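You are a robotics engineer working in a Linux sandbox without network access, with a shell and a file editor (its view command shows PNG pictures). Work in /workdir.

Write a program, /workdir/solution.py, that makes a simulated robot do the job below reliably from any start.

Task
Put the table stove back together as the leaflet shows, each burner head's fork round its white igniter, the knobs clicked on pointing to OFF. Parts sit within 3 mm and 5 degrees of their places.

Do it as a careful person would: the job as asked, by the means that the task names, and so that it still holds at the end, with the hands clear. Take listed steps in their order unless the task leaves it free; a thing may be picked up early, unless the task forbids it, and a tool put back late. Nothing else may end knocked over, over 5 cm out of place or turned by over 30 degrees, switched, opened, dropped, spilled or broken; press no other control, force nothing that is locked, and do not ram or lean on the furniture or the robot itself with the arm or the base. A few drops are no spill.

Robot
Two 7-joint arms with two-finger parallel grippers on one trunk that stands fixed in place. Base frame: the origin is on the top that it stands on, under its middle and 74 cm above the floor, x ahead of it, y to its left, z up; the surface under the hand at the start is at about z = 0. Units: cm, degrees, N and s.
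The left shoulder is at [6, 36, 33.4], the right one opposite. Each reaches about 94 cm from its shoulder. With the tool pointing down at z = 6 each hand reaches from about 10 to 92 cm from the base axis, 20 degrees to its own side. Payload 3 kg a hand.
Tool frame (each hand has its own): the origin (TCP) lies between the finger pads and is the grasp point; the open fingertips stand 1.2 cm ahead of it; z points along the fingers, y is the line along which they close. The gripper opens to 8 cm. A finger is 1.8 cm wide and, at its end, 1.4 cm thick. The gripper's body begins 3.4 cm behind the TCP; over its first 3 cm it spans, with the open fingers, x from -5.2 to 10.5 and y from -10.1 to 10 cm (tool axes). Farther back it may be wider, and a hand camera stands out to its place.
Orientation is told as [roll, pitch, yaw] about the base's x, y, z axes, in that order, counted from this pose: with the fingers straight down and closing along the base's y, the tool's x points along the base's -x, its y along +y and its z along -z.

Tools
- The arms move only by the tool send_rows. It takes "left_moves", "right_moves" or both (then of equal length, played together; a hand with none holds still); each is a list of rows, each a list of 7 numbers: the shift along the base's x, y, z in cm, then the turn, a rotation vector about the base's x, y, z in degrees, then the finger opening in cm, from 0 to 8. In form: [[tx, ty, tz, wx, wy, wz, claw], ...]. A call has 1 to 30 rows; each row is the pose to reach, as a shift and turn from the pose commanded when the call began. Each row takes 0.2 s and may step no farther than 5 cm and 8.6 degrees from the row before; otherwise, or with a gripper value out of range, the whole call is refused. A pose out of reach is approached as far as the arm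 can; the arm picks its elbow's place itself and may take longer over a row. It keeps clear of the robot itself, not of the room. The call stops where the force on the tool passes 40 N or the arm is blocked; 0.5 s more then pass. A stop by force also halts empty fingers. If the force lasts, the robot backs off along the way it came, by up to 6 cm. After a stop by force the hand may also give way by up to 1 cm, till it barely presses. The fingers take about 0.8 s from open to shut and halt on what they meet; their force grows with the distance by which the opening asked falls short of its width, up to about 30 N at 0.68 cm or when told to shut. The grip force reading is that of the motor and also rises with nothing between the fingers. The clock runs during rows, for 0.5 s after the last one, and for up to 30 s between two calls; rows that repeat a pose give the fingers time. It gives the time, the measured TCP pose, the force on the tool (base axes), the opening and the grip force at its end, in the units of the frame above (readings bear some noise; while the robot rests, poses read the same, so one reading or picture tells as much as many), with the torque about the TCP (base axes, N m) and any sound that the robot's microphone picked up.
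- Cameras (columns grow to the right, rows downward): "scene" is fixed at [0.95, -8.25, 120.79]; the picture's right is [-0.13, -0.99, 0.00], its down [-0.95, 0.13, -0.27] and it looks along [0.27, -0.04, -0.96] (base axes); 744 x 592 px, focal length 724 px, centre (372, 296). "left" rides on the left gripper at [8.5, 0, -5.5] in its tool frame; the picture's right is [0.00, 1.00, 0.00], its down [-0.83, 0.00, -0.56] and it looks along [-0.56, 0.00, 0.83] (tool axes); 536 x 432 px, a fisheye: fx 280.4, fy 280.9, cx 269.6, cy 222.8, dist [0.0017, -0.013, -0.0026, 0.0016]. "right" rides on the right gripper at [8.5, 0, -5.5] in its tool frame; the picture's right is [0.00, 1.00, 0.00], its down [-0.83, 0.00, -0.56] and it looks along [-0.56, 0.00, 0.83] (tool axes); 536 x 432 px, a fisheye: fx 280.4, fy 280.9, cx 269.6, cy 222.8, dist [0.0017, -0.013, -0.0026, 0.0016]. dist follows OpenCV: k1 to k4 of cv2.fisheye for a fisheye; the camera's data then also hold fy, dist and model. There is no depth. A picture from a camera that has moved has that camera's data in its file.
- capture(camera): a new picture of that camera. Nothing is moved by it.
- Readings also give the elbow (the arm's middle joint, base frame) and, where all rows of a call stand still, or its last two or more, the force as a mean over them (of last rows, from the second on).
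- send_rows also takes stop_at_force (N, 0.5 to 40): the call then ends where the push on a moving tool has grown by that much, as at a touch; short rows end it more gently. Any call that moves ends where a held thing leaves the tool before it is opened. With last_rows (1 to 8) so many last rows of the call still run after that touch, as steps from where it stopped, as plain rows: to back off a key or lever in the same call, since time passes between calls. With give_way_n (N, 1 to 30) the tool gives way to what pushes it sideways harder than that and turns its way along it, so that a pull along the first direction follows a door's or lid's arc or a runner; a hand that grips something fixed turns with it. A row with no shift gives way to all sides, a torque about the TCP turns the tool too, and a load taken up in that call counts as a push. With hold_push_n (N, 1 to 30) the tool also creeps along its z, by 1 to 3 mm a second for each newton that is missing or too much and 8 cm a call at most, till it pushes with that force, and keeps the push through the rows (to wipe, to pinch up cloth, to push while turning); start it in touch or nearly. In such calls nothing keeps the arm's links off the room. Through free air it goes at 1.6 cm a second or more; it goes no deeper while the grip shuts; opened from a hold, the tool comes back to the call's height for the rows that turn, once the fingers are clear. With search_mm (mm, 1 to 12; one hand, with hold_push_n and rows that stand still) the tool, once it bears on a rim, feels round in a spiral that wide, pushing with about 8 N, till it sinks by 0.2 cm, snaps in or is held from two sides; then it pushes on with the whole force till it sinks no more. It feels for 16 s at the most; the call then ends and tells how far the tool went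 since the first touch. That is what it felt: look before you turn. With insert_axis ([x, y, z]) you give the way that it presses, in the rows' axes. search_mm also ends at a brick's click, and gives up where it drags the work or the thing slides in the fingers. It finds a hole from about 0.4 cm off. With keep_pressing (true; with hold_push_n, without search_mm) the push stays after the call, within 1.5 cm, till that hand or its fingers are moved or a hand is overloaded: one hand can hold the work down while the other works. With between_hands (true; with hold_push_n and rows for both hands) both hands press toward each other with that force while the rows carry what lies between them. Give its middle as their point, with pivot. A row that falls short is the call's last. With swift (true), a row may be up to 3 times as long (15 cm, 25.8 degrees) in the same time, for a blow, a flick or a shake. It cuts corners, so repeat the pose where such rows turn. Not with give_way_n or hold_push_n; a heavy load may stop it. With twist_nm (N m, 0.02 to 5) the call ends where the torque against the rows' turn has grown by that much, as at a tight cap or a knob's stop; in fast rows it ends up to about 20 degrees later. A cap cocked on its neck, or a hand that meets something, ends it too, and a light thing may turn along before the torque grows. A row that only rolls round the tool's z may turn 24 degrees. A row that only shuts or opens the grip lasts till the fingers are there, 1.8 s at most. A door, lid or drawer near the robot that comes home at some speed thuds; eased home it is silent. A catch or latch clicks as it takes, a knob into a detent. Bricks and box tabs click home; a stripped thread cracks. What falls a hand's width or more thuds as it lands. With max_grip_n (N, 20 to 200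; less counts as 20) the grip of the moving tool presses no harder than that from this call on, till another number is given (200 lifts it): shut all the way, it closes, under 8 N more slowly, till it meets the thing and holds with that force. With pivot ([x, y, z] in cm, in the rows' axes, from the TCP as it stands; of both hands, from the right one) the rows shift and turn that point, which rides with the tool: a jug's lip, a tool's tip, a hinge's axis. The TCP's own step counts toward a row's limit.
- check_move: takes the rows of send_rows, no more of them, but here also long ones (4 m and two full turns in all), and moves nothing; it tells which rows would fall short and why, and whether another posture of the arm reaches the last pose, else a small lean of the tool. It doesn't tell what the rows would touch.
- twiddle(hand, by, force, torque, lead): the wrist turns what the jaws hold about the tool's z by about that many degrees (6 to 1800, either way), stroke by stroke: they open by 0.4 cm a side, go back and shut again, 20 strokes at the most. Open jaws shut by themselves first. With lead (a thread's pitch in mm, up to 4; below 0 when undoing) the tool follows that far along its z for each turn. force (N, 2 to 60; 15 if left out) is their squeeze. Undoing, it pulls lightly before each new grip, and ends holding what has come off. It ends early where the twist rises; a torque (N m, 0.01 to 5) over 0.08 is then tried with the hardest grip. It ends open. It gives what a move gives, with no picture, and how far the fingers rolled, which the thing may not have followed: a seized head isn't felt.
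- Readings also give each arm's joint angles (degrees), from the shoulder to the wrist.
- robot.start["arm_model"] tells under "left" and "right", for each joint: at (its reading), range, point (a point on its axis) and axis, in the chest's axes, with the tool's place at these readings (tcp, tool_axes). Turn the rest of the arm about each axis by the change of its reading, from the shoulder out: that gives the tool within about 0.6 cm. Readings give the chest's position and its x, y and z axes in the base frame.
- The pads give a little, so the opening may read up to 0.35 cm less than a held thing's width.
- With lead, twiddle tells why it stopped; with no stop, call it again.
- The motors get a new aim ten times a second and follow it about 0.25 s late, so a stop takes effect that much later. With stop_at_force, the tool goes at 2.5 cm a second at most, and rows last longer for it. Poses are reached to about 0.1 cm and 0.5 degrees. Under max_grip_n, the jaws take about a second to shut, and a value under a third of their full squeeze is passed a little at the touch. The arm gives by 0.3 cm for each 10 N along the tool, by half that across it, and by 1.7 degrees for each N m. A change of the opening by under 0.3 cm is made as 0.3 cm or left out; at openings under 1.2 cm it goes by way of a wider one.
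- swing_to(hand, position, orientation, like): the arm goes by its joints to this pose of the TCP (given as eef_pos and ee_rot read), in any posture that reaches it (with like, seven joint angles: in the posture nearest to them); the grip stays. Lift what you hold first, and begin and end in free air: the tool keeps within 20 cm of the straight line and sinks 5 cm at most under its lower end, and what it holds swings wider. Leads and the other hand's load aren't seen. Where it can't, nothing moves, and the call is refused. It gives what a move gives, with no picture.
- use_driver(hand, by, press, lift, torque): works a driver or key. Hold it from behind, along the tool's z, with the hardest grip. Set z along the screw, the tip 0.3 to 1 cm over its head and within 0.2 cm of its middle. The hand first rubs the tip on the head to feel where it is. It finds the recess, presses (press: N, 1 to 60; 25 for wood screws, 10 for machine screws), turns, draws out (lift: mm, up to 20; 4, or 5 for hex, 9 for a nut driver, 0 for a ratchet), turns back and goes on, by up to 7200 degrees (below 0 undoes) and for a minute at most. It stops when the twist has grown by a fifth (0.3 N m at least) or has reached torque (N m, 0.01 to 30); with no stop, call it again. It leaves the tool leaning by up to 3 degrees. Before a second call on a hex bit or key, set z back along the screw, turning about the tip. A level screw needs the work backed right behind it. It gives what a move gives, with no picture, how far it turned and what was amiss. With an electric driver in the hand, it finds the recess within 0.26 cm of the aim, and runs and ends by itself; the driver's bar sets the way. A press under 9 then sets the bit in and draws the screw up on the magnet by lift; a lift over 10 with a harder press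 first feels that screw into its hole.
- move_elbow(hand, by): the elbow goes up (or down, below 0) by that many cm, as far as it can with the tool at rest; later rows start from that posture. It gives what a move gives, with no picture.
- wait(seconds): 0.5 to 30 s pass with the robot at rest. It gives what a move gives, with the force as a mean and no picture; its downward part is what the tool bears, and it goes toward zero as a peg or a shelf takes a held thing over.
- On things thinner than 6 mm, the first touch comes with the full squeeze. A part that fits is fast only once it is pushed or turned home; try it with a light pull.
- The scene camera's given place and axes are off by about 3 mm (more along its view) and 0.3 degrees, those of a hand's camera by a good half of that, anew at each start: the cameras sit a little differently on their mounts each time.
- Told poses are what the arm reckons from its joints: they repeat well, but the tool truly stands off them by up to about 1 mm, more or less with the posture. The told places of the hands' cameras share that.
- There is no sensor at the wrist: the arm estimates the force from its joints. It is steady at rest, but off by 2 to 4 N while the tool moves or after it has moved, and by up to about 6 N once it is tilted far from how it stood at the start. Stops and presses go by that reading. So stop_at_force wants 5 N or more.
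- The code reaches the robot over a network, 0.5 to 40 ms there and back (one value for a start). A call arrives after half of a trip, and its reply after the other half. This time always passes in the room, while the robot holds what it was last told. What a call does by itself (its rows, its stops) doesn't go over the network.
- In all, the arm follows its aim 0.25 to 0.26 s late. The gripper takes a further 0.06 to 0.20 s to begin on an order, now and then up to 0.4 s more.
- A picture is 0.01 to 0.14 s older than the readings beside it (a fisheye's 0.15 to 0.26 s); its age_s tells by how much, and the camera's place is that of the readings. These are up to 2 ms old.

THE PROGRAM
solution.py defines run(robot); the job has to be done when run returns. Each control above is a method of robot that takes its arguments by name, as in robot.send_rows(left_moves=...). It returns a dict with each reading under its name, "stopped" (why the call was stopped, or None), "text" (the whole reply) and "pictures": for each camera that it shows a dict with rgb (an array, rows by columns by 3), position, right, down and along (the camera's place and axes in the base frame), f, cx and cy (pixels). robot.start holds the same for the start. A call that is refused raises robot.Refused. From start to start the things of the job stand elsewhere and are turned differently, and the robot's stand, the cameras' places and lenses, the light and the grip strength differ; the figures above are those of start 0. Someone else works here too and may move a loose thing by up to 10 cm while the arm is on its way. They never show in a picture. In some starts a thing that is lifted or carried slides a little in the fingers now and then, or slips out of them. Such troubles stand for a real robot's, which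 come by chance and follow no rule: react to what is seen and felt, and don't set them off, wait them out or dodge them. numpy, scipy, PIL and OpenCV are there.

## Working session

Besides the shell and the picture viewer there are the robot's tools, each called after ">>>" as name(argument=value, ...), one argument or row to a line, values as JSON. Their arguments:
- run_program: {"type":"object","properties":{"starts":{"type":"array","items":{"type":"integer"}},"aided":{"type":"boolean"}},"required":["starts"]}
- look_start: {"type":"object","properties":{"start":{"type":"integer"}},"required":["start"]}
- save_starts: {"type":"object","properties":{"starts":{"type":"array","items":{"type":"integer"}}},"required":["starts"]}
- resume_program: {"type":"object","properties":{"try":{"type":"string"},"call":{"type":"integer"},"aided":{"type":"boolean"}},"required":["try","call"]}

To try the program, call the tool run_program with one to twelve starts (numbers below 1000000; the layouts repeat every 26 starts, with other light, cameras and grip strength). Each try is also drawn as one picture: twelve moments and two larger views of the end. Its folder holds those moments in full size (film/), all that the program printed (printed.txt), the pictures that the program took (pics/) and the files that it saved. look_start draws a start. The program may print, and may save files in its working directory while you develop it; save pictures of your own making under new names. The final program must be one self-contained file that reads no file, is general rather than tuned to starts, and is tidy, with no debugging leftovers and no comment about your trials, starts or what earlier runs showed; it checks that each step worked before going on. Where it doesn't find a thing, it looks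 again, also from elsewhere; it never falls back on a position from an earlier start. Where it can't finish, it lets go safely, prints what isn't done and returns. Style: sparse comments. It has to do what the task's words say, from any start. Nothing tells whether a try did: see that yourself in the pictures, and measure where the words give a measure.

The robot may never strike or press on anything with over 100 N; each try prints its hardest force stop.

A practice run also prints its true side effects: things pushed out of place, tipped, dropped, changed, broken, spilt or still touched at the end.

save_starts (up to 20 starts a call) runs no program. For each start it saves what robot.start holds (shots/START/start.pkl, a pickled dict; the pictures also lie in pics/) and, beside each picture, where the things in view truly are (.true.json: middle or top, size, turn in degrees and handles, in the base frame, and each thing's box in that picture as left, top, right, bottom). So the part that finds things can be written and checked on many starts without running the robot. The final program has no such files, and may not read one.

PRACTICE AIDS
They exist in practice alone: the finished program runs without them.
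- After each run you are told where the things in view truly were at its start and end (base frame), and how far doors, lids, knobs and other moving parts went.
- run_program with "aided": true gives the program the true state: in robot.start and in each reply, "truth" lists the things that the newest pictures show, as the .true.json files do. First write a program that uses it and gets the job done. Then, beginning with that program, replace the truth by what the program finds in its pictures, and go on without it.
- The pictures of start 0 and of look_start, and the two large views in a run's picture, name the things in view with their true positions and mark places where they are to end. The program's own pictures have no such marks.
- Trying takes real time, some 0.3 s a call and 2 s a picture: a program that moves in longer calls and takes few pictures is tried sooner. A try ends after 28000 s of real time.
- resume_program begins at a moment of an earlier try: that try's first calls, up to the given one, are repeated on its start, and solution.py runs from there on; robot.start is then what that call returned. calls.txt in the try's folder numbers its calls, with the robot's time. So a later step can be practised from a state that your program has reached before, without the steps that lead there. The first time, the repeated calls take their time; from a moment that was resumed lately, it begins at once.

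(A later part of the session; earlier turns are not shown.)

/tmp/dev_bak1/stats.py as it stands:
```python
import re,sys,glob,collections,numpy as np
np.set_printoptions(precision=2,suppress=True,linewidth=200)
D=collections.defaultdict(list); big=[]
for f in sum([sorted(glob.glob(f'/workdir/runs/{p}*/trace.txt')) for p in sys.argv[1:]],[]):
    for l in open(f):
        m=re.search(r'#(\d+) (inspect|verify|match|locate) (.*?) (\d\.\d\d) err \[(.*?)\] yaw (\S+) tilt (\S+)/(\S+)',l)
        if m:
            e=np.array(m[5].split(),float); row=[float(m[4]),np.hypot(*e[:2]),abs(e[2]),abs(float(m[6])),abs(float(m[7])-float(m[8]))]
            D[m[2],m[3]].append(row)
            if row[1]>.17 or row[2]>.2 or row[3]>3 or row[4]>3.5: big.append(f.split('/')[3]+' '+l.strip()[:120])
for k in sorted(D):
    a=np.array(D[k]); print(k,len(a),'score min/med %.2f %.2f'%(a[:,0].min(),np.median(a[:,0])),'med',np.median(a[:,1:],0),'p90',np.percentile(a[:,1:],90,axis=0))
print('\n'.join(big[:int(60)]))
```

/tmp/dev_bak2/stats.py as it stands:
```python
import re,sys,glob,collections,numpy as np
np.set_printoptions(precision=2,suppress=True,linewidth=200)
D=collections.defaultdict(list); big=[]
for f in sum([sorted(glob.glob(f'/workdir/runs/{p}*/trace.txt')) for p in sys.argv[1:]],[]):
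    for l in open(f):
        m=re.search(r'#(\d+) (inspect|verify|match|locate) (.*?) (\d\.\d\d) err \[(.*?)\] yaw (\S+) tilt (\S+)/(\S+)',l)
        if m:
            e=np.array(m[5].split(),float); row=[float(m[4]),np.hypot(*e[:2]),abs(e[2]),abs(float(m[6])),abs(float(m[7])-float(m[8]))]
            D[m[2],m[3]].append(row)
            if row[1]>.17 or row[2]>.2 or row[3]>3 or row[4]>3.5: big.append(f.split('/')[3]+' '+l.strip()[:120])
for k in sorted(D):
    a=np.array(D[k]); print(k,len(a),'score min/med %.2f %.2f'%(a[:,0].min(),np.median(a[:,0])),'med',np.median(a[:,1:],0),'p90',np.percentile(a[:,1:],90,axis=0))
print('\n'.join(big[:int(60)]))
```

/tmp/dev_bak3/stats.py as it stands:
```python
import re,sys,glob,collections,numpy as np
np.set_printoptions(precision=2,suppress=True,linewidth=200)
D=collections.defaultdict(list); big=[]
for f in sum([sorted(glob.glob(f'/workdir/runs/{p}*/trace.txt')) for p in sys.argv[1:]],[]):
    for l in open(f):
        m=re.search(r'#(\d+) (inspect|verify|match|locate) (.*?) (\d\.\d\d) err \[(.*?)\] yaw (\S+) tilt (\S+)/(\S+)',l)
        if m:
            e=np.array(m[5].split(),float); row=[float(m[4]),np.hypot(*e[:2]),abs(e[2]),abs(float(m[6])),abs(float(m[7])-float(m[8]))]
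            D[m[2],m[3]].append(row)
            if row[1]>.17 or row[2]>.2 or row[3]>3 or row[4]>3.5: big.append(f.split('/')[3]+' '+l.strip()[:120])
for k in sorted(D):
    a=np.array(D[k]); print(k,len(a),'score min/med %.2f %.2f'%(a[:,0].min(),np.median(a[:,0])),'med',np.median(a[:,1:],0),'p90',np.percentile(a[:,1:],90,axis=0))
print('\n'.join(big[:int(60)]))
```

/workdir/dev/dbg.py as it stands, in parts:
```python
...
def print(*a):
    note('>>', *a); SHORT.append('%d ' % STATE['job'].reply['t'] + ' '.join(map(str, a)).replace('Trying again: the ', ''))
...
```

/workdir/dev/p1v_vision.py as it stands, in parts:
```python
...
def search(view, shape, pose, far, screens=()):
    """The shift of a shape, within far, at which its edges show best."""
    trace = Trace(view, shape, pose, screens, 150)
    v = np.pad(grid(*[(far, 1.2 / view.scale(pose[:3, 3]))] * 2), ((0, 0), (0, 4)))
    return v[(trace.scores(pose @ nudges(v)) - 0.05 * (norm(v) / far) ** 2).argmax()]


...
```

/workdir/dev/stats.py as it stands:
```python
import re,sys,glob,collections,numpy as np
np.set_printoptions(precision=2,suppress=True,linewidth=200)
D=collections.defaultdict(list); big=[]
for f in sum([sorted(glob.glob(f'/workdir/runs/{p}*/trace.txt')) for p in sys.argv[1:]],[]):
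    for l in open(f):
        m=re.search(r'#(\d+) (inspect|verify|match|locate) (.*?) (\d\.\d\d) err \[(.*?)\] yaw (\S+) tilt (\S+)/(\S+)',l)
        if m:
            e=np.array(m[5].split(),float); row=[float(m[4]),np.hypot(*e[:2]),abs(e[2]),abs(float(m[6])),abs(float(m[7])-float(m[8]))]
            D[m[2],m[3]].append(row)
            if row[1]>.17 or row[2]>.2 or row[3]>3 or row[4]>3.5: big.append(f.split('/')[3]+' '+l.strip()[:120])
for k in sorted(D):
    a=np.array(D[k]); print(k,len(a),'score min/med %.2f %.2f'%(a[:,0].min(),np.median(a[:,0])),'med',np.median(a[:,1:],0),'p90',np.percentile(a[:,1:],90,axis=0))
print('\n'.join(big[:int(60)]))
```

>>> run_program(
  starts=[98,102,107,119,99,109,96,115,95,117,97,111],
  aided=true,
)

```text
start 98: the program ran to its end; ended at 815 s after 476 calls; force stops 0; side effects: none; picture: runs/022_start98/film.png
truly, at the start (base frame, cm): table stove middle [34.7, 7.5, 4.0], turned -92.0 degrees; large drip pan middle [21.7, 41.4, 0.7], turned 161.0 degrees; large burner head middle [30.9, 57.6, 0.9], turned -126.0 degrees; large flame crown middle [14.4, -7.3, 0.6], turned 168.0 degrees; large burner cap middle [55.8, 49.1, 0.7], turned -177.0 degrees; large pan support middle [42.2, 37.0, 2.6], turned -94.0 degrees; small drip pan middle [21.4, -25.3, 0.7], turned -174.0 degrees; small burner head middle [24.6, -40.1, 0.9], turned 105.0 degrees; small flame crown middle [17.0, 24.0, 0.6], turned 17.0 degrees; small burner cap middle [36.0, -34.1, 0.7], turned 162.0 degrees; small pan support middle [38.7, -21.4, 2.6], turned 174.0 degrees; coffee pot ring middle [17.1, 3.1, 0.6], turned 159.0 degrees; gas knob middle [17.1, 15.6, 1.4], turned 71.0 degrees; gas knob middle [6.3, 10.8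, 1.4], turned 97.0 degrees; leaflet middle [60.1, 3.3, 13.3], turned -88.0 degrees
truly, at the end (base frame, cm): table stove middle [34.7, 7.5, 4.0], turned -92.0 degrees; large drip pan middle [36.2, 17.1, 6.7], turned -92.0 degrees; large burner head middle [36.9, 17.1, 7.2], turned -91.0 degrees; large flame crown middle [36.2, 17.1, 8.2], turned -149.0 degrees; large burner cap middle [36.2, 17.1, 8.9], turned -149.0 degrees; large pan support middle [36.2, 17.1, 8.6], turned -92.0 degrees; small drip pan middle [35.6, -2.9, 6.7], turned -92.0 degrees; small burner head middle [36.2, -2.9, 7.2], turned -92.0 degrees; small flame crown middle [35.5, -2.9, 8.2], turned -105.0 degrees; small burner cap middle [35.5, -2.9, 8.9], turned -176.0 degrees; small pan support middle [35.6, -2.8, 8.6], turned -92.0 degrees; coffee pot ring middle [35.6, -2.9, 11.1], turned -38.0 degrees; gas knob middle [26.0, 11.3, 7.5], turned -90.0 degrees; gas knob middle [25.8, 4.1, 7.5], turned -92.0 degrees
188 large burner head is no longer where it was. | 267 large burner head slipped out of the fingers. | 815 The stove is together.

start 102: the program ran to its end; ended at 676 s after 443 calls; force stops 0; side effects: none; picture: runs/022_start102/film.png
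truly, at the start (base frame, cm): table stove middle [40.9, -20.5, 4.0], turned -93.0 degrees; large drip pan middle [15.6, 17.1, 0.7], turned 0.0 degrees; large burner head middle [51.3, 26.0, 0.9], turned -138.0 degrees; large flame crown middle [21.3, -63.0, 0.6], turned 126.0 degrees; large burner cap middle [60.9, 23.6, 0.7], turned 83.0 degrees; large pan support middle [47.4, 10.9, 2.6], turned -91.0 degrees; small drip pan middle [33.0, -50.5, 0.7], turned -176.0 degrees; small burner head middle [40.9, -71.8, 0.9], turned -141.0 degrees; small flame crown middle [20.2, -20.1, 0.6], turned -126.0 degrees; small burner cap middle [36.5, -62.7, 0.7], turned 52.0 degrees; small pan support middle [53.6, -51.0, 2.6], turned -65.0 degrees; coffee pot ring middle [22.9, 0.0, 0.6], turned 77.0 degrees; gas knob middle [32.3, 6.1, 1.4], turned 117.0 degrees; gas knob middle [23.0, -35.5, 1.4], turned 146.0 degrees; leaflet middle [66.6, -17.8, 13.3], turned -89.0 degrees
truly, at the end (base frame, cm): table stove middle [40.9, -20.5, 4.0], turned -93.0 degrees; large drip pan middle [42.7, -10.9, 6.7], turned -93.0 degrees; large burner head middle [43.3, -10.9, 7.2], turned -93.0 degrees; large flame crown middle [42.7, -10.8, 8.2], turned -102.0 degrees; large burner cap middle [42.6, -10.9, 8.9], turned 35.0 degrees; large pan support middle [42.7, -10.9, 8.6], turned 87.0 degrees; small drip pan middle [41.4, -30.8, 6.7], turned -93.0 degrees; small burner head middle [42.2, -30.8, 7.2], turned -94.0 degrees; small flame crown middle [41.4, -30.8, 8.2], turned -99.0 degrees; small burner cap middle [41.5, -30.8, 8.9], turned 34.0 degrees; small pan support middle [41.5, -30.8, 8.6], turned -94.0 degrees; coffee pot ring middle [41.6, -30.8, 11.1], turned -122.0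 degrees; gas knob middle [32.3, -16.4, 7.5], turned -92.0 degrees; gas knob middle [31.9, -23.5, 7.5], turned -95.0 degrees
615 gas knob has to be taken another way. | 675 The stove is together.

start 107: the program ran to its end; ended at 1068 s after 588 calls; force stops 0; side effects: none; picture: runs/022_start107/film.png
truly, at the start (base frame, cm): table stove middle [41.8, -8.0, 4.0], turned -90.0 degrees; large drip pan middle [12.6, 10.8, 0.7], turned 171.0 degrees; large burner head middle [27.1, 32.3, 0.9], turned -178.0 degrees; large flame crown middle [16.9, -26.1, 0.6], turned 66.0 degrees; large burner cap middle [26.9, 17.9, 0.7], turned 110.0 degrees; large pan support middle [48.5, 22.0, 2.6], turned -92.0 degrees; small drip pan middle [30.7, -39.8, 0.7], turned 11.0 degrees; small burner head middle [16.6, -43.4, 0.9], turned 19.0 degrees; small flame crown middle [14.2, -9.9, 0.6], turned 18.0 degrees; small burner cap middle [37.6, -58.5, 0.7], turned -72.0 degrees; small pan support middle [57.7, -37.7, 2.6], turned 87.0 degrees; coffee pot ring middle [24.1, -12.9, 0.6], turned -87.0 degrees; gas knob middle [25.0, -26.4, 1.4], turned -161.0 degrees; gas knob middle [41.9, -33.6, 1.4], turned -11.0 degrees; leaflet middle [67.4, -8.0, 13.3], turned -90.0 degrees
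truly, at the end (base frame, cm): table stove middle [41.7, -8.0, 4.0], turned -90.0 degrees; large drip pan middle [43.0, 1.8, 6.7], turned -89.0 degrees; large burner head middle [43.6, 1.7, 7.2], turned -89.0 degrees; large flame crown middle [43.0, 1.7, 8.2], turned 6.0 degrees; large burner cap middle [43.0, 1.6, 8.9], turned 95.0 degrees; large pan support middle [43.0, 1.7, 8.6], turned 0.0 degrees; small drip pan middle [42.9, -18.3, 6.7], turned -90.0 degrees; small burner head middle [43.7, -18.3, 7.2], turned -90.0 degrees; small flame crown middle [43.1, -18.3, 8.2], turned 47.0 degrees; small burner cap middle [43.1, -18.4, 8.9], turned 73.0 degrees; small pan support middle [43.1, -18.3, 8.6], turned 90.0 degrees; coffee pot ring middle [43.1, -18.3, 11.1], turned -73.0 degrees; gas knob middle [33.0, -11.6, 7.5], turned -88.0 degrees; gas knob middle [33.0, -4.4, 7.5], turned -91.0 degrees
238 small burner head slipped out of the fingers. | 334 small burner head has to be taken another way. | refused | 667 large pan support slipped out of the fingers. | 872 small pan support is no longer where it was. | 1068 The stove is together.

start 119: the program ran to its end; ended at 621 s after 406 calls; force stops 0; side effects: none; picture: runs/022_start119/film.png
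truly, at the start (base frame, cm): table stove middle [43.8, 3.0, 4.0], turned -89.0 degrees; large drip pan middle [29.5, 37.4, 0.7], turned 58.0 degrees; large burner head middle [52.6, 51.4, 0.9], turned -112.0 degrees; large flame crown middle [18.7, -10.5, 0.6], turned 57.0 degrees; large burner cap middle [34.4, 53.9, 0.7], turned 116.0 degrees; large pan support middle [55.3, 36.8, 2.6], turned -175.0 degrees; small drip pan middle [35.0, -32.6, 0.7], turned -176.0 degrees; small burner head middle [20.2, -51.2, 0.9], turned 115.0 degrees; small flame crown middle [7.7, 20.6, 0.6], turned 149.0 degrees; small burner cap middle [45.9, -41.2, 0.7], turned 32.0 degrees; small pan support middle [52.4, -27.5, 2.6], turned -95.0 degrees; coffee pot ring middle [21.0, 9.2, 0.6], turned -48.0 degrees; gas knob middle [13.2, 8.5, 1.4], turned -5.0 degrees; gas knob middle [26.1, -22.0, 1.4], turned -54.0 degrees; leaflet middle [67.4, 2.0, 13.3], turned -90.0 degrees
truly, at the end (base frame, cm): table stove middle [43.8, 3.0, 4.0], turned -89.0 degrees; large drip pan middle [45.0, 12.7, 6.7], turned -88.0 degrees; large burner head middle [45.6, 12.7, 7.2], turned -90.0 degrees; large flame crown middle [44.9, 12.7, 8.2], turned 117.0 degrees; large burner cap middle [45.0, 12.7, 8.9], turned -79.0 degrees; large pan support middle [45.0, 12.6, 8.6], turned 91.0 degrees; small drip pan middle [45.2, -7.3, 6.7], turned -88.0 degrees; small burner head middle [45.8, -7.2, 7.2], turned -90.0 degrees; small flame crown middle [45.2, -7.3, 8.2], turned -136.0 degrees; small burner cap middle [45.2, -7.3, 8.9], turned 79.0 degrees; small pan support middle [45.2, -7.3, 8.6], turned 1.0 degrees; coffee pot ring middle [45.1, -7.3, 11.1], turned -93.0 degrees; gas knob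 middle [35.0, 6.5, 7.5], turned -88.0 degrees; gas knob middle [35.1, -0.7, 7.5], turned -91.0 degrees
621 The stove is together.

start 99: the program ran to its end; ended at 746 s after 489 calls; force stops 0; side effects: none; picture: runs/022_start99/film.png
truly, at the start (base frame, cm): table stove middle [43.6, -16.6, 4.0], turned -88.0 degrees; large drip pan middle [20.1, 10.5, 0.7], turned 144.0 degrees; large burner head middle [42.2, 33.6, 0.9], turned -9.0 degrees; large flame crown middle [24.9, -26.3, 0.6], turned -65.0 degrees; large burner cap middle [34.4, 11.3, 0.7], turned -173.0 degrees; large pan support middle [47.0, 13.8, 2.6], turned -90.0 degrees; small drip pan middle [38.2, -50.7, 0.7], turned -179.0 degrees; small burner head middle [45.1, -69.6, 0.9], turned 128.0 degrees; small flame crown middle [21.9, -7.6, 0.6], turned -143.0 degrees; small burner cap middle [46.7, -62.2, 0.7], turned -98.0 degrees; small pan support middle [54.7, -48.1, 2.6], turned -5.0 degrees; coffee pot ring middle [12.4, -8.9, 0.6], turned 117.0 degrees; gas knob middle [32.6, -40.5, 1.4], turned 65.0 degrees; gas knob middle [17.5, -41.2, 1.4], turned -66.0 degrees; leaflet middle [67.6, -16.8, 13.3], turned -90.0 degrees
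truly, at the end (base frame, cm): table stove middle [43.6, -16.6, 4.0], turned -88.0 degrees; large drip pan middle [44.6, -6.8, 6.7], turned -88.0 degrees; large burner head middle [45.2, -6.9, 7.2], turned -89.0 degrees; large flame crown middle [44.5, -6.9, 8.2], turned -19.0 degrees; large burner cap middle [44.4, -6.9, 8.9], turned 173.0 degrees; large pan support middle [44.6, -6.8, 8.6], turned 2.0 degrees; small drip pan middle [45.2, -26.8, 6.7], turned -89.0 degrees; small burner head middle [45.7, -26.8, 7.2], turned -88.0 degrees; small flame crown middle [45.1, -26.8, 8.2], turned -126.0 degrees; small burner cap middle [45.0, -26.7, 8.9], turned -97.0 degrees; small pan support middle [45.2, -26.9, 8.6], turned 2.0 degrees; coffee pot ring middle [45.2, -26.9, 11.1], turned 134.0 degrees; gas knob middle [34.7, -13.2, 7.5], turned -88.0 degrees; gas knob middle [34.9, -20.4, 7.5], turned -88.0 degrees
393 small burner cap is no longer where it was. | 695 gas knob has to be taken another way. | 746 The stove is together.

start 109: the program ran to its end; ended at 769 s after 499 calls; force stops 0; side effects: none; picture: runs/022_start109/film.png
truly, at the start (base frame, cm): table stove middle [43.6, 2.5, 4.0], turned -90.0 degrees; large drip pan middle [21.0, 33.7, 0.7], turned -158.0 degrees; large flame crown middle [25.2, -20.2, 0.6], turned 157.0 degrees; large burner cap middle [35.6, 46.5, 0.7], turned 165.0 degrees; large pan support middle [43.6, 32.2, 2.6], turned -99.0 degrees; small drip pan middle [21.9, -34.2, 0.7], turned 60.0 degrees; small burner head middle [21.3, -48.0, 0.9], turned 53.0 degrees; small flame crown middle [22.8, -5.3, 0.6], turned 53.0 degrees; small burner cap middle [47.1, -50.1, 0.7], turned 161.0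 degrees; small pan support middle [46.1, -28.5, 2.6], turned -101.0 degrees; coffee pot ring middle [24.3, 7.9, 0.6], turned -139.0 degrees; gas knob middle [20.2, 20.6, 1.4], turned -91.0 degrees; gas knob middle [25.5, -11.6, 1.4], turned -180.0 degrees; leaflet middle [67.4, 2.0, 13.3], turned -90.0 degrees
truly, at the end (base frame, cm): table stove middle [43.6, 2.5, 4.0], turned -90.0 degrees; large drip pan middle [44.8, 12.2, 6.7], turned -89.0 degrees; large burner head middle [45.5, 12.2, 7.2], turned -89.0 degrees; large flame crown middle [44.9, 12.2, 8.2], turned -112.0 degrees; large burner cap middle [44.9, 12.2, 8.9], turned 165.0 degrees; large pan support middle [44.9, 12.3, 8.6], turned -180.0 degrees; small drip pan middle [44.9, -7.7, 6.7], turned -90.0 degrees; small burner head middle [45.6, -7.8, 7.2], turned -90.0 degrees; small flame crown middle [45.1, -7.8, 8.2], turned 68.0 degrees; small burner cap middle [45.0, -7.8, 8.9], turned -139.0 degrees; small pan support middle [45.0, -7.8, 8.6], turned 0.0 degrees; coffee pot ring middle [44.9, -7.8, 11.1], turned -154.0 degrees; gas knob middle [34.9, 6.1, 7.5], turned -91.0 degrees; gas knob middle [34.9, -1.1, 7.5], turned -89.0 degrees
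101 large drip pan hangs askew. | 311 small burner head has to be taken another way. | 543 large pan support is no longer where it was. | 768 The stove is together.

start 96: the program ran to its end; ended at 802 s after 492 calls; force stops 0; side effects: none; picture: runs/022_start96/film.png
truly, at the start (base frame, cm): table stove middle [43.0, -0.3, 4.0], turned -92.0 degrees; large drip pan middle [25.6, 31.3, 0.7], turned -150.0 degrees; large burner head middle [42.6, 49.4, 0.9], turned 73.0 degrees; large flame crown middle [13.3, -19.3, 0.6], turned -60.0 degrees; large burner cap middle [18.9, 46.7, 0.7], turned -92.0 degrees; large pan support middle [46.9, 34.7, 2.6], turned -99.0 degrees; small drip pan middle [38.4, -33.8, 0.7], turned 83.0 degrees; small burner head middle [42.0, -50.3, 0.9], turned -86.0 degrees; small flame crown middle [25.8, 16.9, 0.6], turned 175.0 degrees; small burner cap middle [22.2, -18.9, 0.7], turned -128.0 degrees; small pan support middle [56.2, -30.6, 2.6], turned -72.0 degrees; coffee pot ring middle [22.2, 8.8, 0.6], turned 5.0 degrees; gas knob middle [14.1, 12.6, 1.4], turned -98.0 degrees; gas knob middle [9.1, 0.7, 1.4], turned -106.0 degrees; leaflet middle [67.4, 2.0, 13.3], turned -90.0 degrees
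truly, at the end (base frame, cm): table stove middle [43.0, -0.3, 4.0], turned -92.0 degrees; large drip pan middle [44.5, 9.5, 6.7], turned -92.0 degrees; large burner head middle [45.2, 9.4, 7.2], turned -91.0 degrees; large flame crown middle [44.6, 9.3, 8.2], turned -3.0 degrees; large burner cap middle [44.6, 9.3, 8.9], turned 161.0 degrees; large pan support middle [44.6, 9.4, 8.6], turned -92.0 degrees; small drip pan middle [43.9, -10.6, 6.7], turned -91.0 degrees; small burner head middle [44.6, -10.6, 7.2], turned -91.0 degrees; small flame crown middle [43.9, -10.6, 8.2], turned 173.0 degrees; small burner cap middle [44.0, -10.6, 8.9], turned -100.0 degrees; small pan support middle [44.0, -10.6, 8.6], turned -2.0 degrees; coffee pot ring middle [44.0, -10.6, 11.1], turned -132.0 degrees; gas knob middle [34.2, -3.6, 7.5], turned -90.0 degrees; gas knob middle [34.4, 3.6, 7.5], turned -90.0 degrees
305 large flame crown is no longer where it was. | refused | 704 gas knob has to be taken another way. | 801 The stove is together.

start 115: the program ran to its end; ended at 634 s after 418 calls; force stops 0; side effects: none; picture: runs/022_start115/film.png
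truly, at the start (base frame, cm): table stove middle [42.2, 1.3, 4.0], turned -96.0 degrees; large drip pan middle [22.1, 42.5, 0.7], turned 152.0 degrees; large burner head middle [14.1, 18.8, 0.9], turned -89.0 degrees; large flame crown middle [13.1, -16.6, 0.6], turned 173.0 degrees; large burner cap middle [49.4, 48.1, 0.7], turned 91.0 degrees; large pan support middle [47.6, 32.9, 2.6], turned -86.0 degrees; small drip pan middle [22.5, -27.9, 0.7], turned -80.0 degrees; small burner head middle [30.1, -45.4, 0.9], turned 2.0 degrees; small flame crown middle [28.4, 28.5, 0.6], turned -171.0 degrees; small burner cap middle [33.4, -31.9, 0.7], turned -10.0 degrees; small pan support middle [48.0, -30.9, 2.6], turned -97.0 degrees; coffee pot ring middle [21.8, -8.5, 0.6], turned 72.0 degrees; gas knob middle [12.4, 0.0, 1.4], turned 163.0 degrees; gas knob middle [12.7, -9.2, 1.4], turned 78.0 degrees; leaflet middle [67.6, -0.4, 13.3], turned -90.0 degrees
truly, at the end (base frame, cm): table stove middle [42.1, 1.3, 4.0], turned -96.0 degrees; large drip pan middle [44.4, 10.8, 6.7], turned -96.0 degrees; large burner head middle [45.1, 10.7, 7.2], turned -96.0 degrees; large flame crown middle [44.5, 10.8, 8.2], turned -148.0 degrees; large burner cap middle [44.5, 10.7, 8.9], turned 70.0 degrees; large pan support middle [44.5, 10.8, 8.6], turned -96.0 degrees; small drip pan middle [42.3, -9.0, 6.7], turned -96.0 degrees; small burner head middle [42.9, -9.2, 7.2], turned -96.0 degrees; small flame crown middle [42.2, -9.1, 8.2], turned 82.0 degrees; small burner cap middle [42.1, -9.1, 8.9], turned -17.0 degrees; small pan support middle [42.3, -9.2, 8.6], turned -6.0 degrees; coffee pot ring middle [42.2, -9.2, 11.1], turned 66.0 degrees; gas knob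 middle [33.1, -1.3, 7.5], turned -96.0 degrees; gas knob middle [33.8, 5.8, 7.5], turned -95.0 degrees
633 The stove is together.

start 95: the program ran to its end; ended at 664 s after 416 calls; force stops 0; side effects: none; picture: runs/022_start95/film.png
truly, at the start (base frame, cm): table stove middle [43.8, 1.2, 4.0], turned -89.0 degrees; large drip pan middle [22.9, 33.4, 0.7], turned 23.0 degrees; large burner head middle [25.4, 48.2, 0.9], turned -26.0 degrees; large flame crown middle [24.4, -11.2, 0.6], turned -62.0 degrees; large burner cap middle [58.6, 54.2, 0.7], turned -83.0 degrees; large pan support middle [49.3, 38.8, 2.6], turned -67.0 degrees; small drip pan middle [18.3, -27.1, 0.7], turned -2.0 degrees; small burner head middle [30.8, -28.7, 0.9], turned 32.0 degrees; small flame crown middle [23.4, 10.4, 0.6], turned 108.0 degrees; small burner cap middle [53.5, -49.7, 0.7], turned -127.0 degrees; small pan support middle [44.9, -34.1, 2.6], turned -39.0 degrees; coffee pot ring middle [12.3, 7.4, 0.6], turned 155.0 degrees; gas knob middle [12.4, 16.4, 1.4], turned 74.0 degrees; gas knob middle [12.0, -4.5, 1.4], turned -57.0 degrees; leaflet middle [67.5, 1.4, 13.3], turned -90.0 degrees
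truly, at the end (base frame, cm): table stove middle [43.8, 1.2, 4.0], turned -89.0 degrees; large drip pan middle [45.0, 11.0, 6.7], turned -89.0 degrees; large burner head middle [45.7, 10.9, 7.2], turned -90.0 degrees; large flame crown middle [45.0, 10.9, 8.2], turned -2.0 degrees; large burner cap middle [44.9, 10.9, 8.9], turned -113.0 degrees; large pan support middle [44.9, 10.9, 8.6], turned -180.0 degrees; small drip pan middle [45.2, -9.0, 6.7], turned -90.0 degrees; small burner head middle [45.9, -9.1, 7.2], turned -89.0 degrees; small flame crown middle [45.2, -9.0, 8.2], turned 124.0 degrees; small burner cap middle [45.2, -9.0, 8.9], turned -112.0 degrees; small pan support middle [45.3, -9.0, 8.6], turned 1.0 degrees; coffee pot ring middle [45.2, -9.0, 11.1], turned 21.0 degrees; gas knob middle [35.1, -2.5, 7.5], turned -90.0 degrees; gas knob middle [35.0, 4.7, 7.5], turned -92.0 degrees
568 gas knob has to be taken another way. | 664 The stove is together.

start 117: the program ran to its end; ended at 629 s after 417 calls; force stops 0; side effects: none; picture: runs/022_start117/film.png
truly, at the start (base frame, cm): table stove middle [43.4, -6.6, 4.0], turned -87.0 degrees; large drip pan middle [15.5, 18.9, 0.7], turned -62.0 degrees; large burner head middle [27.3, 40.6, 0.9], turned -96.0 degrees; large flame crown middle [13.8, -8.9, 0.6], turned -104.0 degrees; large burner cap middle [53.1, 42.2, 0.7], turned -18.0 degrees; large pan support middle [43.5, 24.0, 2.6], turned -97.0 degrees; small drip pan middle [27.3, -33.2, 0.7], turned -1.0 degrees; small burner head middle [20.4, -46.3, 0.9], turned -176.0 degrees; small flame crown middle [22.4, 5.2, 0.6], turned -173.0 degrees; small burner cap middle [54.9, -49.6, 0.7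], turned -112.0 degrees; small pan support middle [42.9, -38.7, 2.6], turned -169.0 degrees; coffee pot ring middle [22.3, -12.8, 0.6], turned -1.0 degrees; gas knob middle [15.4, 1.3, 1.4], turned -140.0 degrees; gas knob middle [25.2, -21.2, 1.4], turned -170.0 degrees; leaflet middle [67.4, -8.0, 13.3], turned -90.0 degrees
truly, at the end (base frame, cm): table stove middle [43.4, -6.6, 4.0], turned -87.0 degrees; large drip pan middle [44.1, 3.3, 6.7], turned -87.0 degrees; large burner head middle [44.8, 3.2, 7.2], turned -87.0 degrees; large flame crown middle [44.1, 3.1, 8.2], turned 34.0 degrees; large burner cap middle [44.0, 3.1, 8.9], turned -60.0 degrees; large pan support middle [44.1, 3.2, 8.6], turned -177.0 degrees; small drip pan middle [45.1, -16.8, 6.7], turned -87.0 degrees; small burner head middle [45.8, -16.7, 7.2], turned -86.0 degrees; small flame crown middle [45.1, -16.8, 8.2], turned -95.0 degrees; small burner cap middle [45.1, -16.8, 8.9], turned -64.0 degrees; small pan support middle [45.2, -16.7, 8.6], turned -87.0 degrees; coffee pot ring middle [45.2, -16.7, 11.1], turned 32.0 degrees; gas knob middle [34.4, -3.4, 7.5], turned -86.0 degrees; gas knob middle [34.8, -10.6, 7.5], turned -86.0 degrees
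refused | 629 The stove is together.

start 97: the program ran to its end; ended at 690 s after 450 calls; force stops 0; side effects: none; picture: runs/022_start97/film.png
truly, at the start (base frame, cm): table stove middle [43.2, -8.2, 4.0], turned -88.0 degrees; large drip pan middle [31.0, 24.0, 0.7], turned -167.0 degrees; large burner head middle [25.8, 38.4, 0.9], turned -60.0 degrees; large flame crown middle [23.8, -3.0, 0.6], turned -100.0 degrees; large burner cap middle [43.6, 41.8, 0.7], turned 8.0 degrees; large pan support middle [55.6, 22.6, 2.6], turned -87.0 degrees; small drip pan middle [26.8, -40.0, 0.7], turned 149.0 degrees; small burner head middle [12.9, -48.9, 0.9], turned 28.0 degrees; small flame crown middle [16.9, -21.8, 0.6], turned 133.0 degrees; small burner cap middle [38.6, -48.7, 0.7], turned 109.0 degrees; small pan support middle [52.6, -38.9, 2.6], turned 154.0 degrees; coffee pot ring middle [8.2, -16.4, 0.6], turned -168.0 degrees; gas knob middle [23.2, 7.3, 1.4], turned 1.0 degrees; gas knob middle [16.2, 5.5, 1.4], turned 103.0 degrees; leaflet middle [67.4, -8.0, 13.3], turned -90.0 degrees
truly, at the end (base frame, cm): table stove middle [43.2, -8.2, 4.0], turned -88.0 degrees; large drip pan middle [44.1, 1.5, 6.7], turned -87.0 degrees; large burner head middle [44.8, 1.6, 7.2], turned -89.0 degrees; large flame crown middle [44.2, 1.6, 8.2], turned -83.0 degrees; large burner cap middle [44.2, 1.6, 8.9], turned -95.0 degrees; large pan support middle [44.2, 1.6, 8.6], turned -88.0 degrees; small drip pan middle [44.9, -18.4, 6.7], turned -88.0 degrees; small burner head middle [45.5, -18.4, 7.2], turned -88.0 degrees; small flame crown middle [44.9, -18.5, 8.2], turned 150.0 degrees; small burner cap middle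 [44.9, -18.5, 8.9], turned 141.0 degrees; small pan support middle [44.9, -18.5, 8.6], turned -88.0 degrees; coffee pot ring middle [44.9, -18.4, 11.1], turned 165.0 degrees; gas knob middle [34.3, -4.9, 7.5], turned -89.0 degrees; gas knob middle [34.6, -12.1, 7.5], turned -87.0 degrees
136 small drip pan is no longer where it was. | 689 The stove is together.

start 111: the program ran to its end; ended at 904 s after 521 calls; force stops 0; side effects: none; picture: runs/022_start111/film.png
truly, at the start (base frame, cm): table stove middle [44.0, 3.5, 4.0], turned -90.0 degrees; large drip pan middle [21.7, 37.6, 0.7], turned 55.0 degrees; large burner head middle [42.8, 50.8, 0.9], turned 126.0 degrees; large flame crown middle [23.0, -3.3, 0.6], turned 4.0 degrees; large burner cap middle [64.3, 39.9, 0.7], turned 170.0 degrees; large pan support middle [46.5, 32.5, 2.6], turned -90.0 degrees; small drip pan middle [20.4, -30.9, 0.7], turned 145.0 degrees; small burner head middle [30.7, -46.6, 0.9], turned 109.0 degrees; small flame crown middle [25.3, 8.7, 0.6], turned 82.0 degrees; small burner cap middle [46.4, -46.9, 0.7], turned 17.0 degrees; small pan support middle [51.4, -32.9, 2.6], turned 11.0 degrees; coffee pot ring middle [10.4, 1.3, 0.6], turned 89.0 degrees; gas knob middle [18.8, 20.9, 1.4], turned 18.0 degrees; gas knob middle [23.0, -11.8, 1.4], turned 177.0 degrees; leaflet middle [67.4, 2.0, 13.3], turned -90.0 degrees
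truly, at the end (base frame, cm): table stove middle [44.0, 3.5, 4.0], turned -90.0 degrees; large drip pan middle [45.2, 13.2, 6.7], turned -90.0 degrees; large burner head middle [45.9, 13.2, 7.2], turned -90.0 degrees; large flame crown middle [45.3, 13.2, 8.2], turned -26.0 degrees; large burner cap middle [45.3, 13.2, 8.9], turned 96.0 degrees; large pan support middle [45.2, 13.2, 8.6], turned 0.0 degrees; small drip pan middle [45.4, -6.8, 6.7], turned -89.0 degrees; small burner head middle [46.0, -6.9, 7.2], turned -90.0 degrees; small flame crown middle [45.2, -6.9, 8.2], turned 64.0 degrees; small burner cap middle [45.2, -6.9, 8.9], turned 108.0 degrees; small pan support middle [45.5, -6.8, 8.6], turned 1.0 degrees; coffee pot ring middle [45.4, -6.9, 11.1], turned 60.0 degrees; gas knob middle [35.3, 7.0, 7.5], turned -91.0 degrees; gas knob middle [35.3, -0.2, 7.5], turned -91.0 degrees
95 large drip pan hangs askew. | 115 large drip pan is no longer where it was. | 290 large burner head slipped out of the fingers. | 904 The stove is together.
```

```bash
cd /workdir/dev && python3 - <<'E'
import re,glob,collections,numpy as np
np.set_printoptions(precision=2,suppress=True,linewidth=200)
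D=collections.defaultdict(list)
for f in sorted(glob.glob('/workdir/runs/022*/trace.txt')+glob.glob('/workdir/runs/016*/trace.txt')):
    for l in open(f):
        m=re.search(r'FITTED (.*?) \[(.*?)\] (\S+)',l)
        if m:
            e=np.array(m[2].split(),float); D[m[1]].append([*e,np.hypot(*e),float(m[3])])
            if np.hypot(*e)>.16 or abs(float(m[3]))>2.5: print(f.split('/')[3],l.strip())
for k,v in D.items():
    a=np.array(v); print(k,len(a),'mean',a.mean(0),'sd',a.std(0),'max',abs(a).max(0))
E
python3 stats.py 022 | cut -c1-190; grep -h "REFUSED" ../runs/022*/trace.txt | cut -c1-330
```

```text
016_start55 403.1 FITTED large flame crown [0.07 0.18] 0.0
016_start55 722.0 FITTED gas knob [-0.1   0.03] -3.0
016_start59 657.1 FITTED coffee pot ring [0.18 0.01] 0.0
016_start65 404.1 FITTED small burner cap [-0.   -0.22] 0.0
016_start69 542.9 FITTED gas knob [-0.14 -0.02] -3.0
016_start70 680.5 FITTED gas knob [-0.12 -0.07] -3.5
016_start71 650.3 FITTED gas knob [-0.13 -0.05] -3.2
022_start102 239.4 FITTED small burner head [0.07 0.02] 8.0
022_start102 672.5 FITTED gas knob [-0.1  -0.07] -4.0
022_start115 517.8 FITTED coffee pot ring [-0.01 -0.18] 0.0
022_start119 152.7 FITTED small drip pan [0.02 0.02] -2.7
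022_start95 622.9 FITTED gas knob [-0.12 -0.04] -4.3
022_start95 661.9 FITTED gas knob [-0.14 -0.02] -2.8
022_start96 797.2 FITTED gas knob [-0.03 -0.03] 3.4
022_start97 686.8 FITTED gas knob [-0.14  0.03] 2.7
022_start98 770.0 FITTED gas knob [-0.02 -0.  ] 3.0
large drip pan 24 mean [0.02 0.04 0.07 0.47] sd [0.04 0.04 0.02 0.83] max [0.08 0.14 0.15 2.4 ]
small drip pan 24 mean [ 0.01  0.01  0.05 -0.35] sd [0.04 0.04 0.02 0.91] max [0.08 0.11 0.11 2.7 ]
large burner head 24 mean [ 0.04 -0.01  0.06  0.02] sd [0.04 0.03 0.02 0.46] max [0.1  0.06 0.1  1.1 ]
small burner head 24 mean [0.02 0.   0.06 0.37] sd [0.04 0.04 0.03 1.66] max [0.1  0.1  0.11 8.  ]
large flame crown 24 mean [ 0.03 -0.    0.09  0.  ] sd [0.07 0.07 0.04 0.  ] max [0.14 0.18 0.19 0.  ]
small flame crown 23 mean [-0.02 -0.01  0.07  0.  ] sd [0.05 0.05 0.03 0.  ] max [0.1  0.15 0.15 0.  ]
large burner cap 23 mean [0.02 0.   0.07 0.  ] sd [0.06 0.05 0.04 0.  ] max [0.12 0.14 0.15 0.  ]
small burner cap 23 mean [-0.02 -0.02  0.08  0.  ] sd [0.05 0.07 0.04 0.  ] max [0.09 0.22 0.22 0.  ]
large pan support 23 mean [ 0.01  0.01  0.04 -0.02] sd [0.03 0.04 0.03 0.2 ] max [0.07 0.08 0.09 0.4 ]
small pan support 23 mean [ 0.04 -0.01  0.07 -0.03] sd [0.04 0.04 0.03 0.18] max [0.11 0.13 0.14 0.5 ]
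coffee pot ring 23 mean [ 0.04 -0.03  0.08  0.  ] sd [0.06 0.06 0.05 0.  ] max [0.18 0.18 0.18 0.  ]
gas knob 45 mean [-0.08 -0.01  0.09 -0.42] sd [0.05 0.03 0.05 1.77] max [0.15 0.07 0.15 4.3 ]
('inspect', 'coffee pot ring') 36 score min/med 0.60 0.73 med [0.05 0.03 0.   0.5 ] p90 [0.09 0.06 0.   0.9 ]
('inspect', 'gas knob') 76 score min/med 0.58 0.78 med [0.05 0.06 1.2  0.65] p90 [0.1  0.12 1.85 1.7 ]
('inspect', 'large burner cap') 39 score min/med 0.54 0.71 med [0.07 0.03 0.   0.3 ] p90 [0.12 0.06 0.   0.6 ]
('inspect', 'large burner head') 46 score min/med 0.55 0.64 med [0.07 0.02 0.3  0.5 ] p90 [0.11 0.06 0.75 0.9 ]
('inspect', 'large drip pan') 38 score min/med 0.60 0.79 med [0.07 0.03 0.55 0.3 ] p90 [0.13 0.06 1.7  0.7 ]
('inspect', 'large flame crown') 42 score min/med 0.59 0.70 med [0.06 0.03 0.   0.7 ] p90 [0.12 0.07 0.   0.9 ]
('inspect', 'large pan support') 36 score min/med 0.65 0.75 med [0.05 0.03 0.25 0.2 ] p90 [0.08 0.06 0.45 0.3 ]
('inspect', 'small burner cap') 42 score min/med 0.59 0.79 med [0.07 0.03 0.   0.3 ] p90 [0.12 0.06 0.   0.6 ]
('inspect', 'small burner head') 42 score min/med 0.54 0.65 med [0.06 0.03 0.25 0.6 ] p90 [0.09 0.08 0.7  0.99]
('inspect', 'small drip pan') 36 score min/med 0.66 0.76 med [0.06 0.04 0.4  0.4 ] p90 [0.13 0.06 1.2  0.8 ]
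('inspect', 'small flame crown') 45 score min/med 0.55 0.66 med [0.07 0.04 0.   0.6 ] p90 [0.11 0.08 0.   1.3 ]
('inspect', 'small pan support') 36 score min/med 0.61 0.70 med [0.05 0.03 0.3  0.2 ] p90 [0.08 0.08 0.5  0.35]
('locate', 'small burner head') 2 score min/med 0.63 0.65 med [  0.04   0.04 179.3    0.5 ] p90 [  0.04   0.04 179.3    0.66]
('match', 'coffee pot ring') 13 score min/med 0.57 0.68 med [0.04 0.   0.   0.  ] p90 [0.09 0.   0.   0.  ]
('match', 'gas knob') 28 score min/med 0.65 0.73 med [0.05 0.01 1.15 0.  ] p90 [0.1  0.01 2.19 0.  ]
('match', 'large burner cap') 12 score min/med 0.80 0.88 med [0.08 0.   0.   0.  ] p90 [0.11 0.   0.   0.  ]
('match', 'large burner head') 16 score min/med 0.59 0.69 med [0.09 0.   0.4  0.  ] p90 [0.12 0.   0.55 0.  ]
('match', 'large drip pan') 15 score min/med 0.79 0.85 med [0.06 0.   0.3  0.  ] p90 [0.1  0.   0.46 0.  ]
('match', 'large flame crown') 13 score min/med 0.38 0.47 med [0.08 0.   0.   0.  ] p90 [0.1 0.  0.  0. ]
('match', 'large pan support') 15 score min/med 0.71 0.79 med [0.05 0.   0.2  0.  ] p90 [0.09 0.   0.4  0.  ]
('match', 'small burner cap') 13 score min/med 0.68 0.81 med [0.05 0.   0.   0.  ] p90 [0.07 0.   0.   0.  ]
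('match', 'small burner head') 15 score min/med 0.66 0.74 med [0.06 0.   0.3  0.  ] p90 [0.08 0.   0.8  0.  ]
('match', 'small drip pan') 13 score min/med 0.81 0.86 med [0.09 0.   0.4  0.  ] p90 [0.12 0.   1.02 0.  ]
('match', 'small flame crown') 12 score min/med 0.37 0.48 med [0.05 0.   0.   0.  ] p90 [0.11 0.   0.   0.  ]
('match', 'small pan support') 13 score min/med 0.07 0.71 med [0.03 0.   0.3  0.  ] p90 [0.1  0.   0.66 0.  ]
('verify', 'coffee pot ring') 12 score min/med 0.62 0.73 med [0.07 0.05 0.   0.75] p90 [0.11 0.07 0.   2.09]
('verify', 'gas knob') 24 score min/med 0.68 0.78 med [0.06 0.04 1.95 1.15] p90 [0.11 0.08 2.5  1.4 ]
('verify', 'large burner cap') 12 score min/med 0.71 0.78 med [0.05 0.03 0.   1.3 ] p90 [0.09 0.08 0.   1.5 ]
('verify', 'large burner head') 12 score min/med 0.43 0.54 med [0.09 0.04 0.4  0.8 ] p90 [0.11 0.06 0.79 1.19]
('verify', 'large drip pan') 12 score min/med 0.67 0.74 med [0.08 0.01 0.5  0.4 ] p90 [0.1  0.05 1.08 0.59]
('verify', 'large flame crown') 12 score min/med 0.45 0.48 med [0.08 0.04 0.   0.5 ] p90 [0.1  0.09 0.   0.99]
('verify', 'large pan support') 12 score min/med 0.63 0.70 med [0.05 0.05 0.2  0.25] p90 [0.09 0.09 0.58 0.3 ]
('verify', 'small burner cap') 12 score min/med 0.64 0.70 med [0.06 0.06 0.   2.15] p90 [0.1  0.08 0.   2.49]
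('verify', 'small burner head') 12 score min/med 0.49 0.58 med [0.07 0.06 0.4  0.8 ] p90 [0.14 0.07 0.96 1.29]
('verify', 'small drip pan') 12 score min/med 0.65 0.71 med [0.07 0.02 0.45 0.55] p90 [0.13 0.04 1.78 1.24]
('verify', 'small flame crown') 12 score min/med 0.38 0.43 med [0.05 0.02 0.   0.6 ] p90 [0.09 0.07 0.   1.  ]
('verify', 'small pan support') 12 score min/med 0.63 0.68 med [0.04 0.06 0.25 0.35] p90 [0.06 0.07 0.4  0.49]
022_start102 239.4   #35 verify small burner head 0.67 err [0.02 0.16 0.06] yaw 8.5 tilt 1.5/0 true [42.2, -30.9, 7.2] gap 4.81 n 1 c
022_start102 601.9   #87 match gas knob 0.74 err [-0.02  0.04  0.01] yaw 4.4 tilt 0.0/0 true [23.0, -35.5, 1.4]
022_start107 322.4   #39 locate small burner head 0.66 err [ 0.    0.04 -0.04] yaw 179.3 tilt 179.3/180 true [54.6, -48.3, 0.9] gap 5
022_start107 326.4   #40 locate small burner head 0.63 err [-0.03  0.    0.04] yaw 179.3 tilt 179.7/180 true [54.6, -48.3, 0.9] gap 5
022_start107 334.9   #41 inspect small burner head 0.76 err [ 0.05  0.12 -0.05] yaw 177.6 tilt 179.1/179 true [54.7, -48.2, 12.6] gap
022_start107 872.0   #103 match small pan support 0.07 err [-4.95  1.61  0.  ] yaw -38.4 tilt 0.0/0 true [63.0, -40.9, 2.6]
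022_start109 101.3   #14 inspect large drip pan 0.78 err [-0.18  0.23 -0.18] yaw 0.4 tilt 29.4/30 true [21.8, 33.6, 13.6] gap 0.14 n 
022_start111 95.7   #14 inspect large drip pan 0.87 err [-0.11 -0.03 -0.02] yaw -5.7 tilt 24.7/25 true [21.9, 37.6, 13.5] gap 0.15 n 
022_start111 562.5   #65 inspect large flame crown 0.79 err [ 0.15  0.09 -0.03] yaw 0.0 tilt 1.4/0 true [29.9, -3.3, 14.0] gap 5.57 n
022_start119 95.8   #14 inspect large drip pan 0.82 err [ 0.17 -0.03 -0.02] yaw 0.4 tilt 0.8/1 true [29.7, 37.6, 14.1] gap 0.13 n 1 c
022_start119 152.7   #23 verify small drip pan 0.73 err [-0.    0.03 -0.  ] yaw -4.0 tilt 0.7/0 true [45.2, -7.3, 6.7] gap 1.62 n 1 c
022_start119 348.4   #47 verify small flame crown 0.42 err [-0.04 -0.17 -0.02] yaw 0.0 tilt 0.4/0 true [45.3, -7.2, 8.2] gap 4.99 n 1
022_start95 98.7   #14 inspect large drip pan 0.82 err [ 0.18 -0.11  0.03] yaw -0.1 tilt 0.9/1 true [23.2, 33.4, 14.1] gap 0.15 n 1 
022_start95 568.7   #80 inspect gas knob 0.72 err [-0.03  0.13  0.05] yaw -0.7 tilt 4.0/0 true [12.1, -4.5, 14.9] gap 3.59 n 1 col 1
022_start96 278.6   #38 inspect small burner head 0.72 err [-0.01  0.07  0.21] yaw 0.1 tilt 0.6/2 true [44.6, -10.7, 9.6] gap 3.9 n 
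022_start97 429.1   #61 inspect large burner cap 0.88 err [-0.04  0.04  0.21] yaw 0.0 tilt 0.3/0 true [43.5, 41.8, 14.2] gap 5.68 n 
022_start98 782.4   #102 match gas knob 0.65 err [-0.04  0.01  0.01] yaw 9.3 tilt 0.0/0 true [6.3, 10.8, 1.4]
 336.2    REFUSED swing_to the right arm refused a move: it found no way there; nothing moved [ -37.    8.   18.  142.   62.   31. -123.] [-32.  27.  11. 124.   3. 118.   5.]
 248.6    REFUSED swing_to the right arm refused a move: it found no way there; nothing moved [ -20.   11.  -24.  156. -158.  -27.    7.] [   2.    3.   12.  150.   -4.   27. -132.]
 248.6    REFUSED swing_to the right arm refused a move: it found no way there; nothing moved [ -20.   11.  -24.  156. -158.  -27.    7.] [ -9.   7.  -6. 153. -81.   0. -63.]
 477.2    REFUSED swing_to the left arm refused a move: it found no way there; nothing moved [ 25.  10.  23. 157. 158. -26.  -6.] [-20.   4.   3. 144.   1.  32. 138.]
 477.2    REFUSED swing_to the left arm refused a move: it found no way there; nothing moved [ 25.  10.  23. 157. 158. -26.  -6.] [  3.   7.  13. 150.  80.   3.  66.]
```

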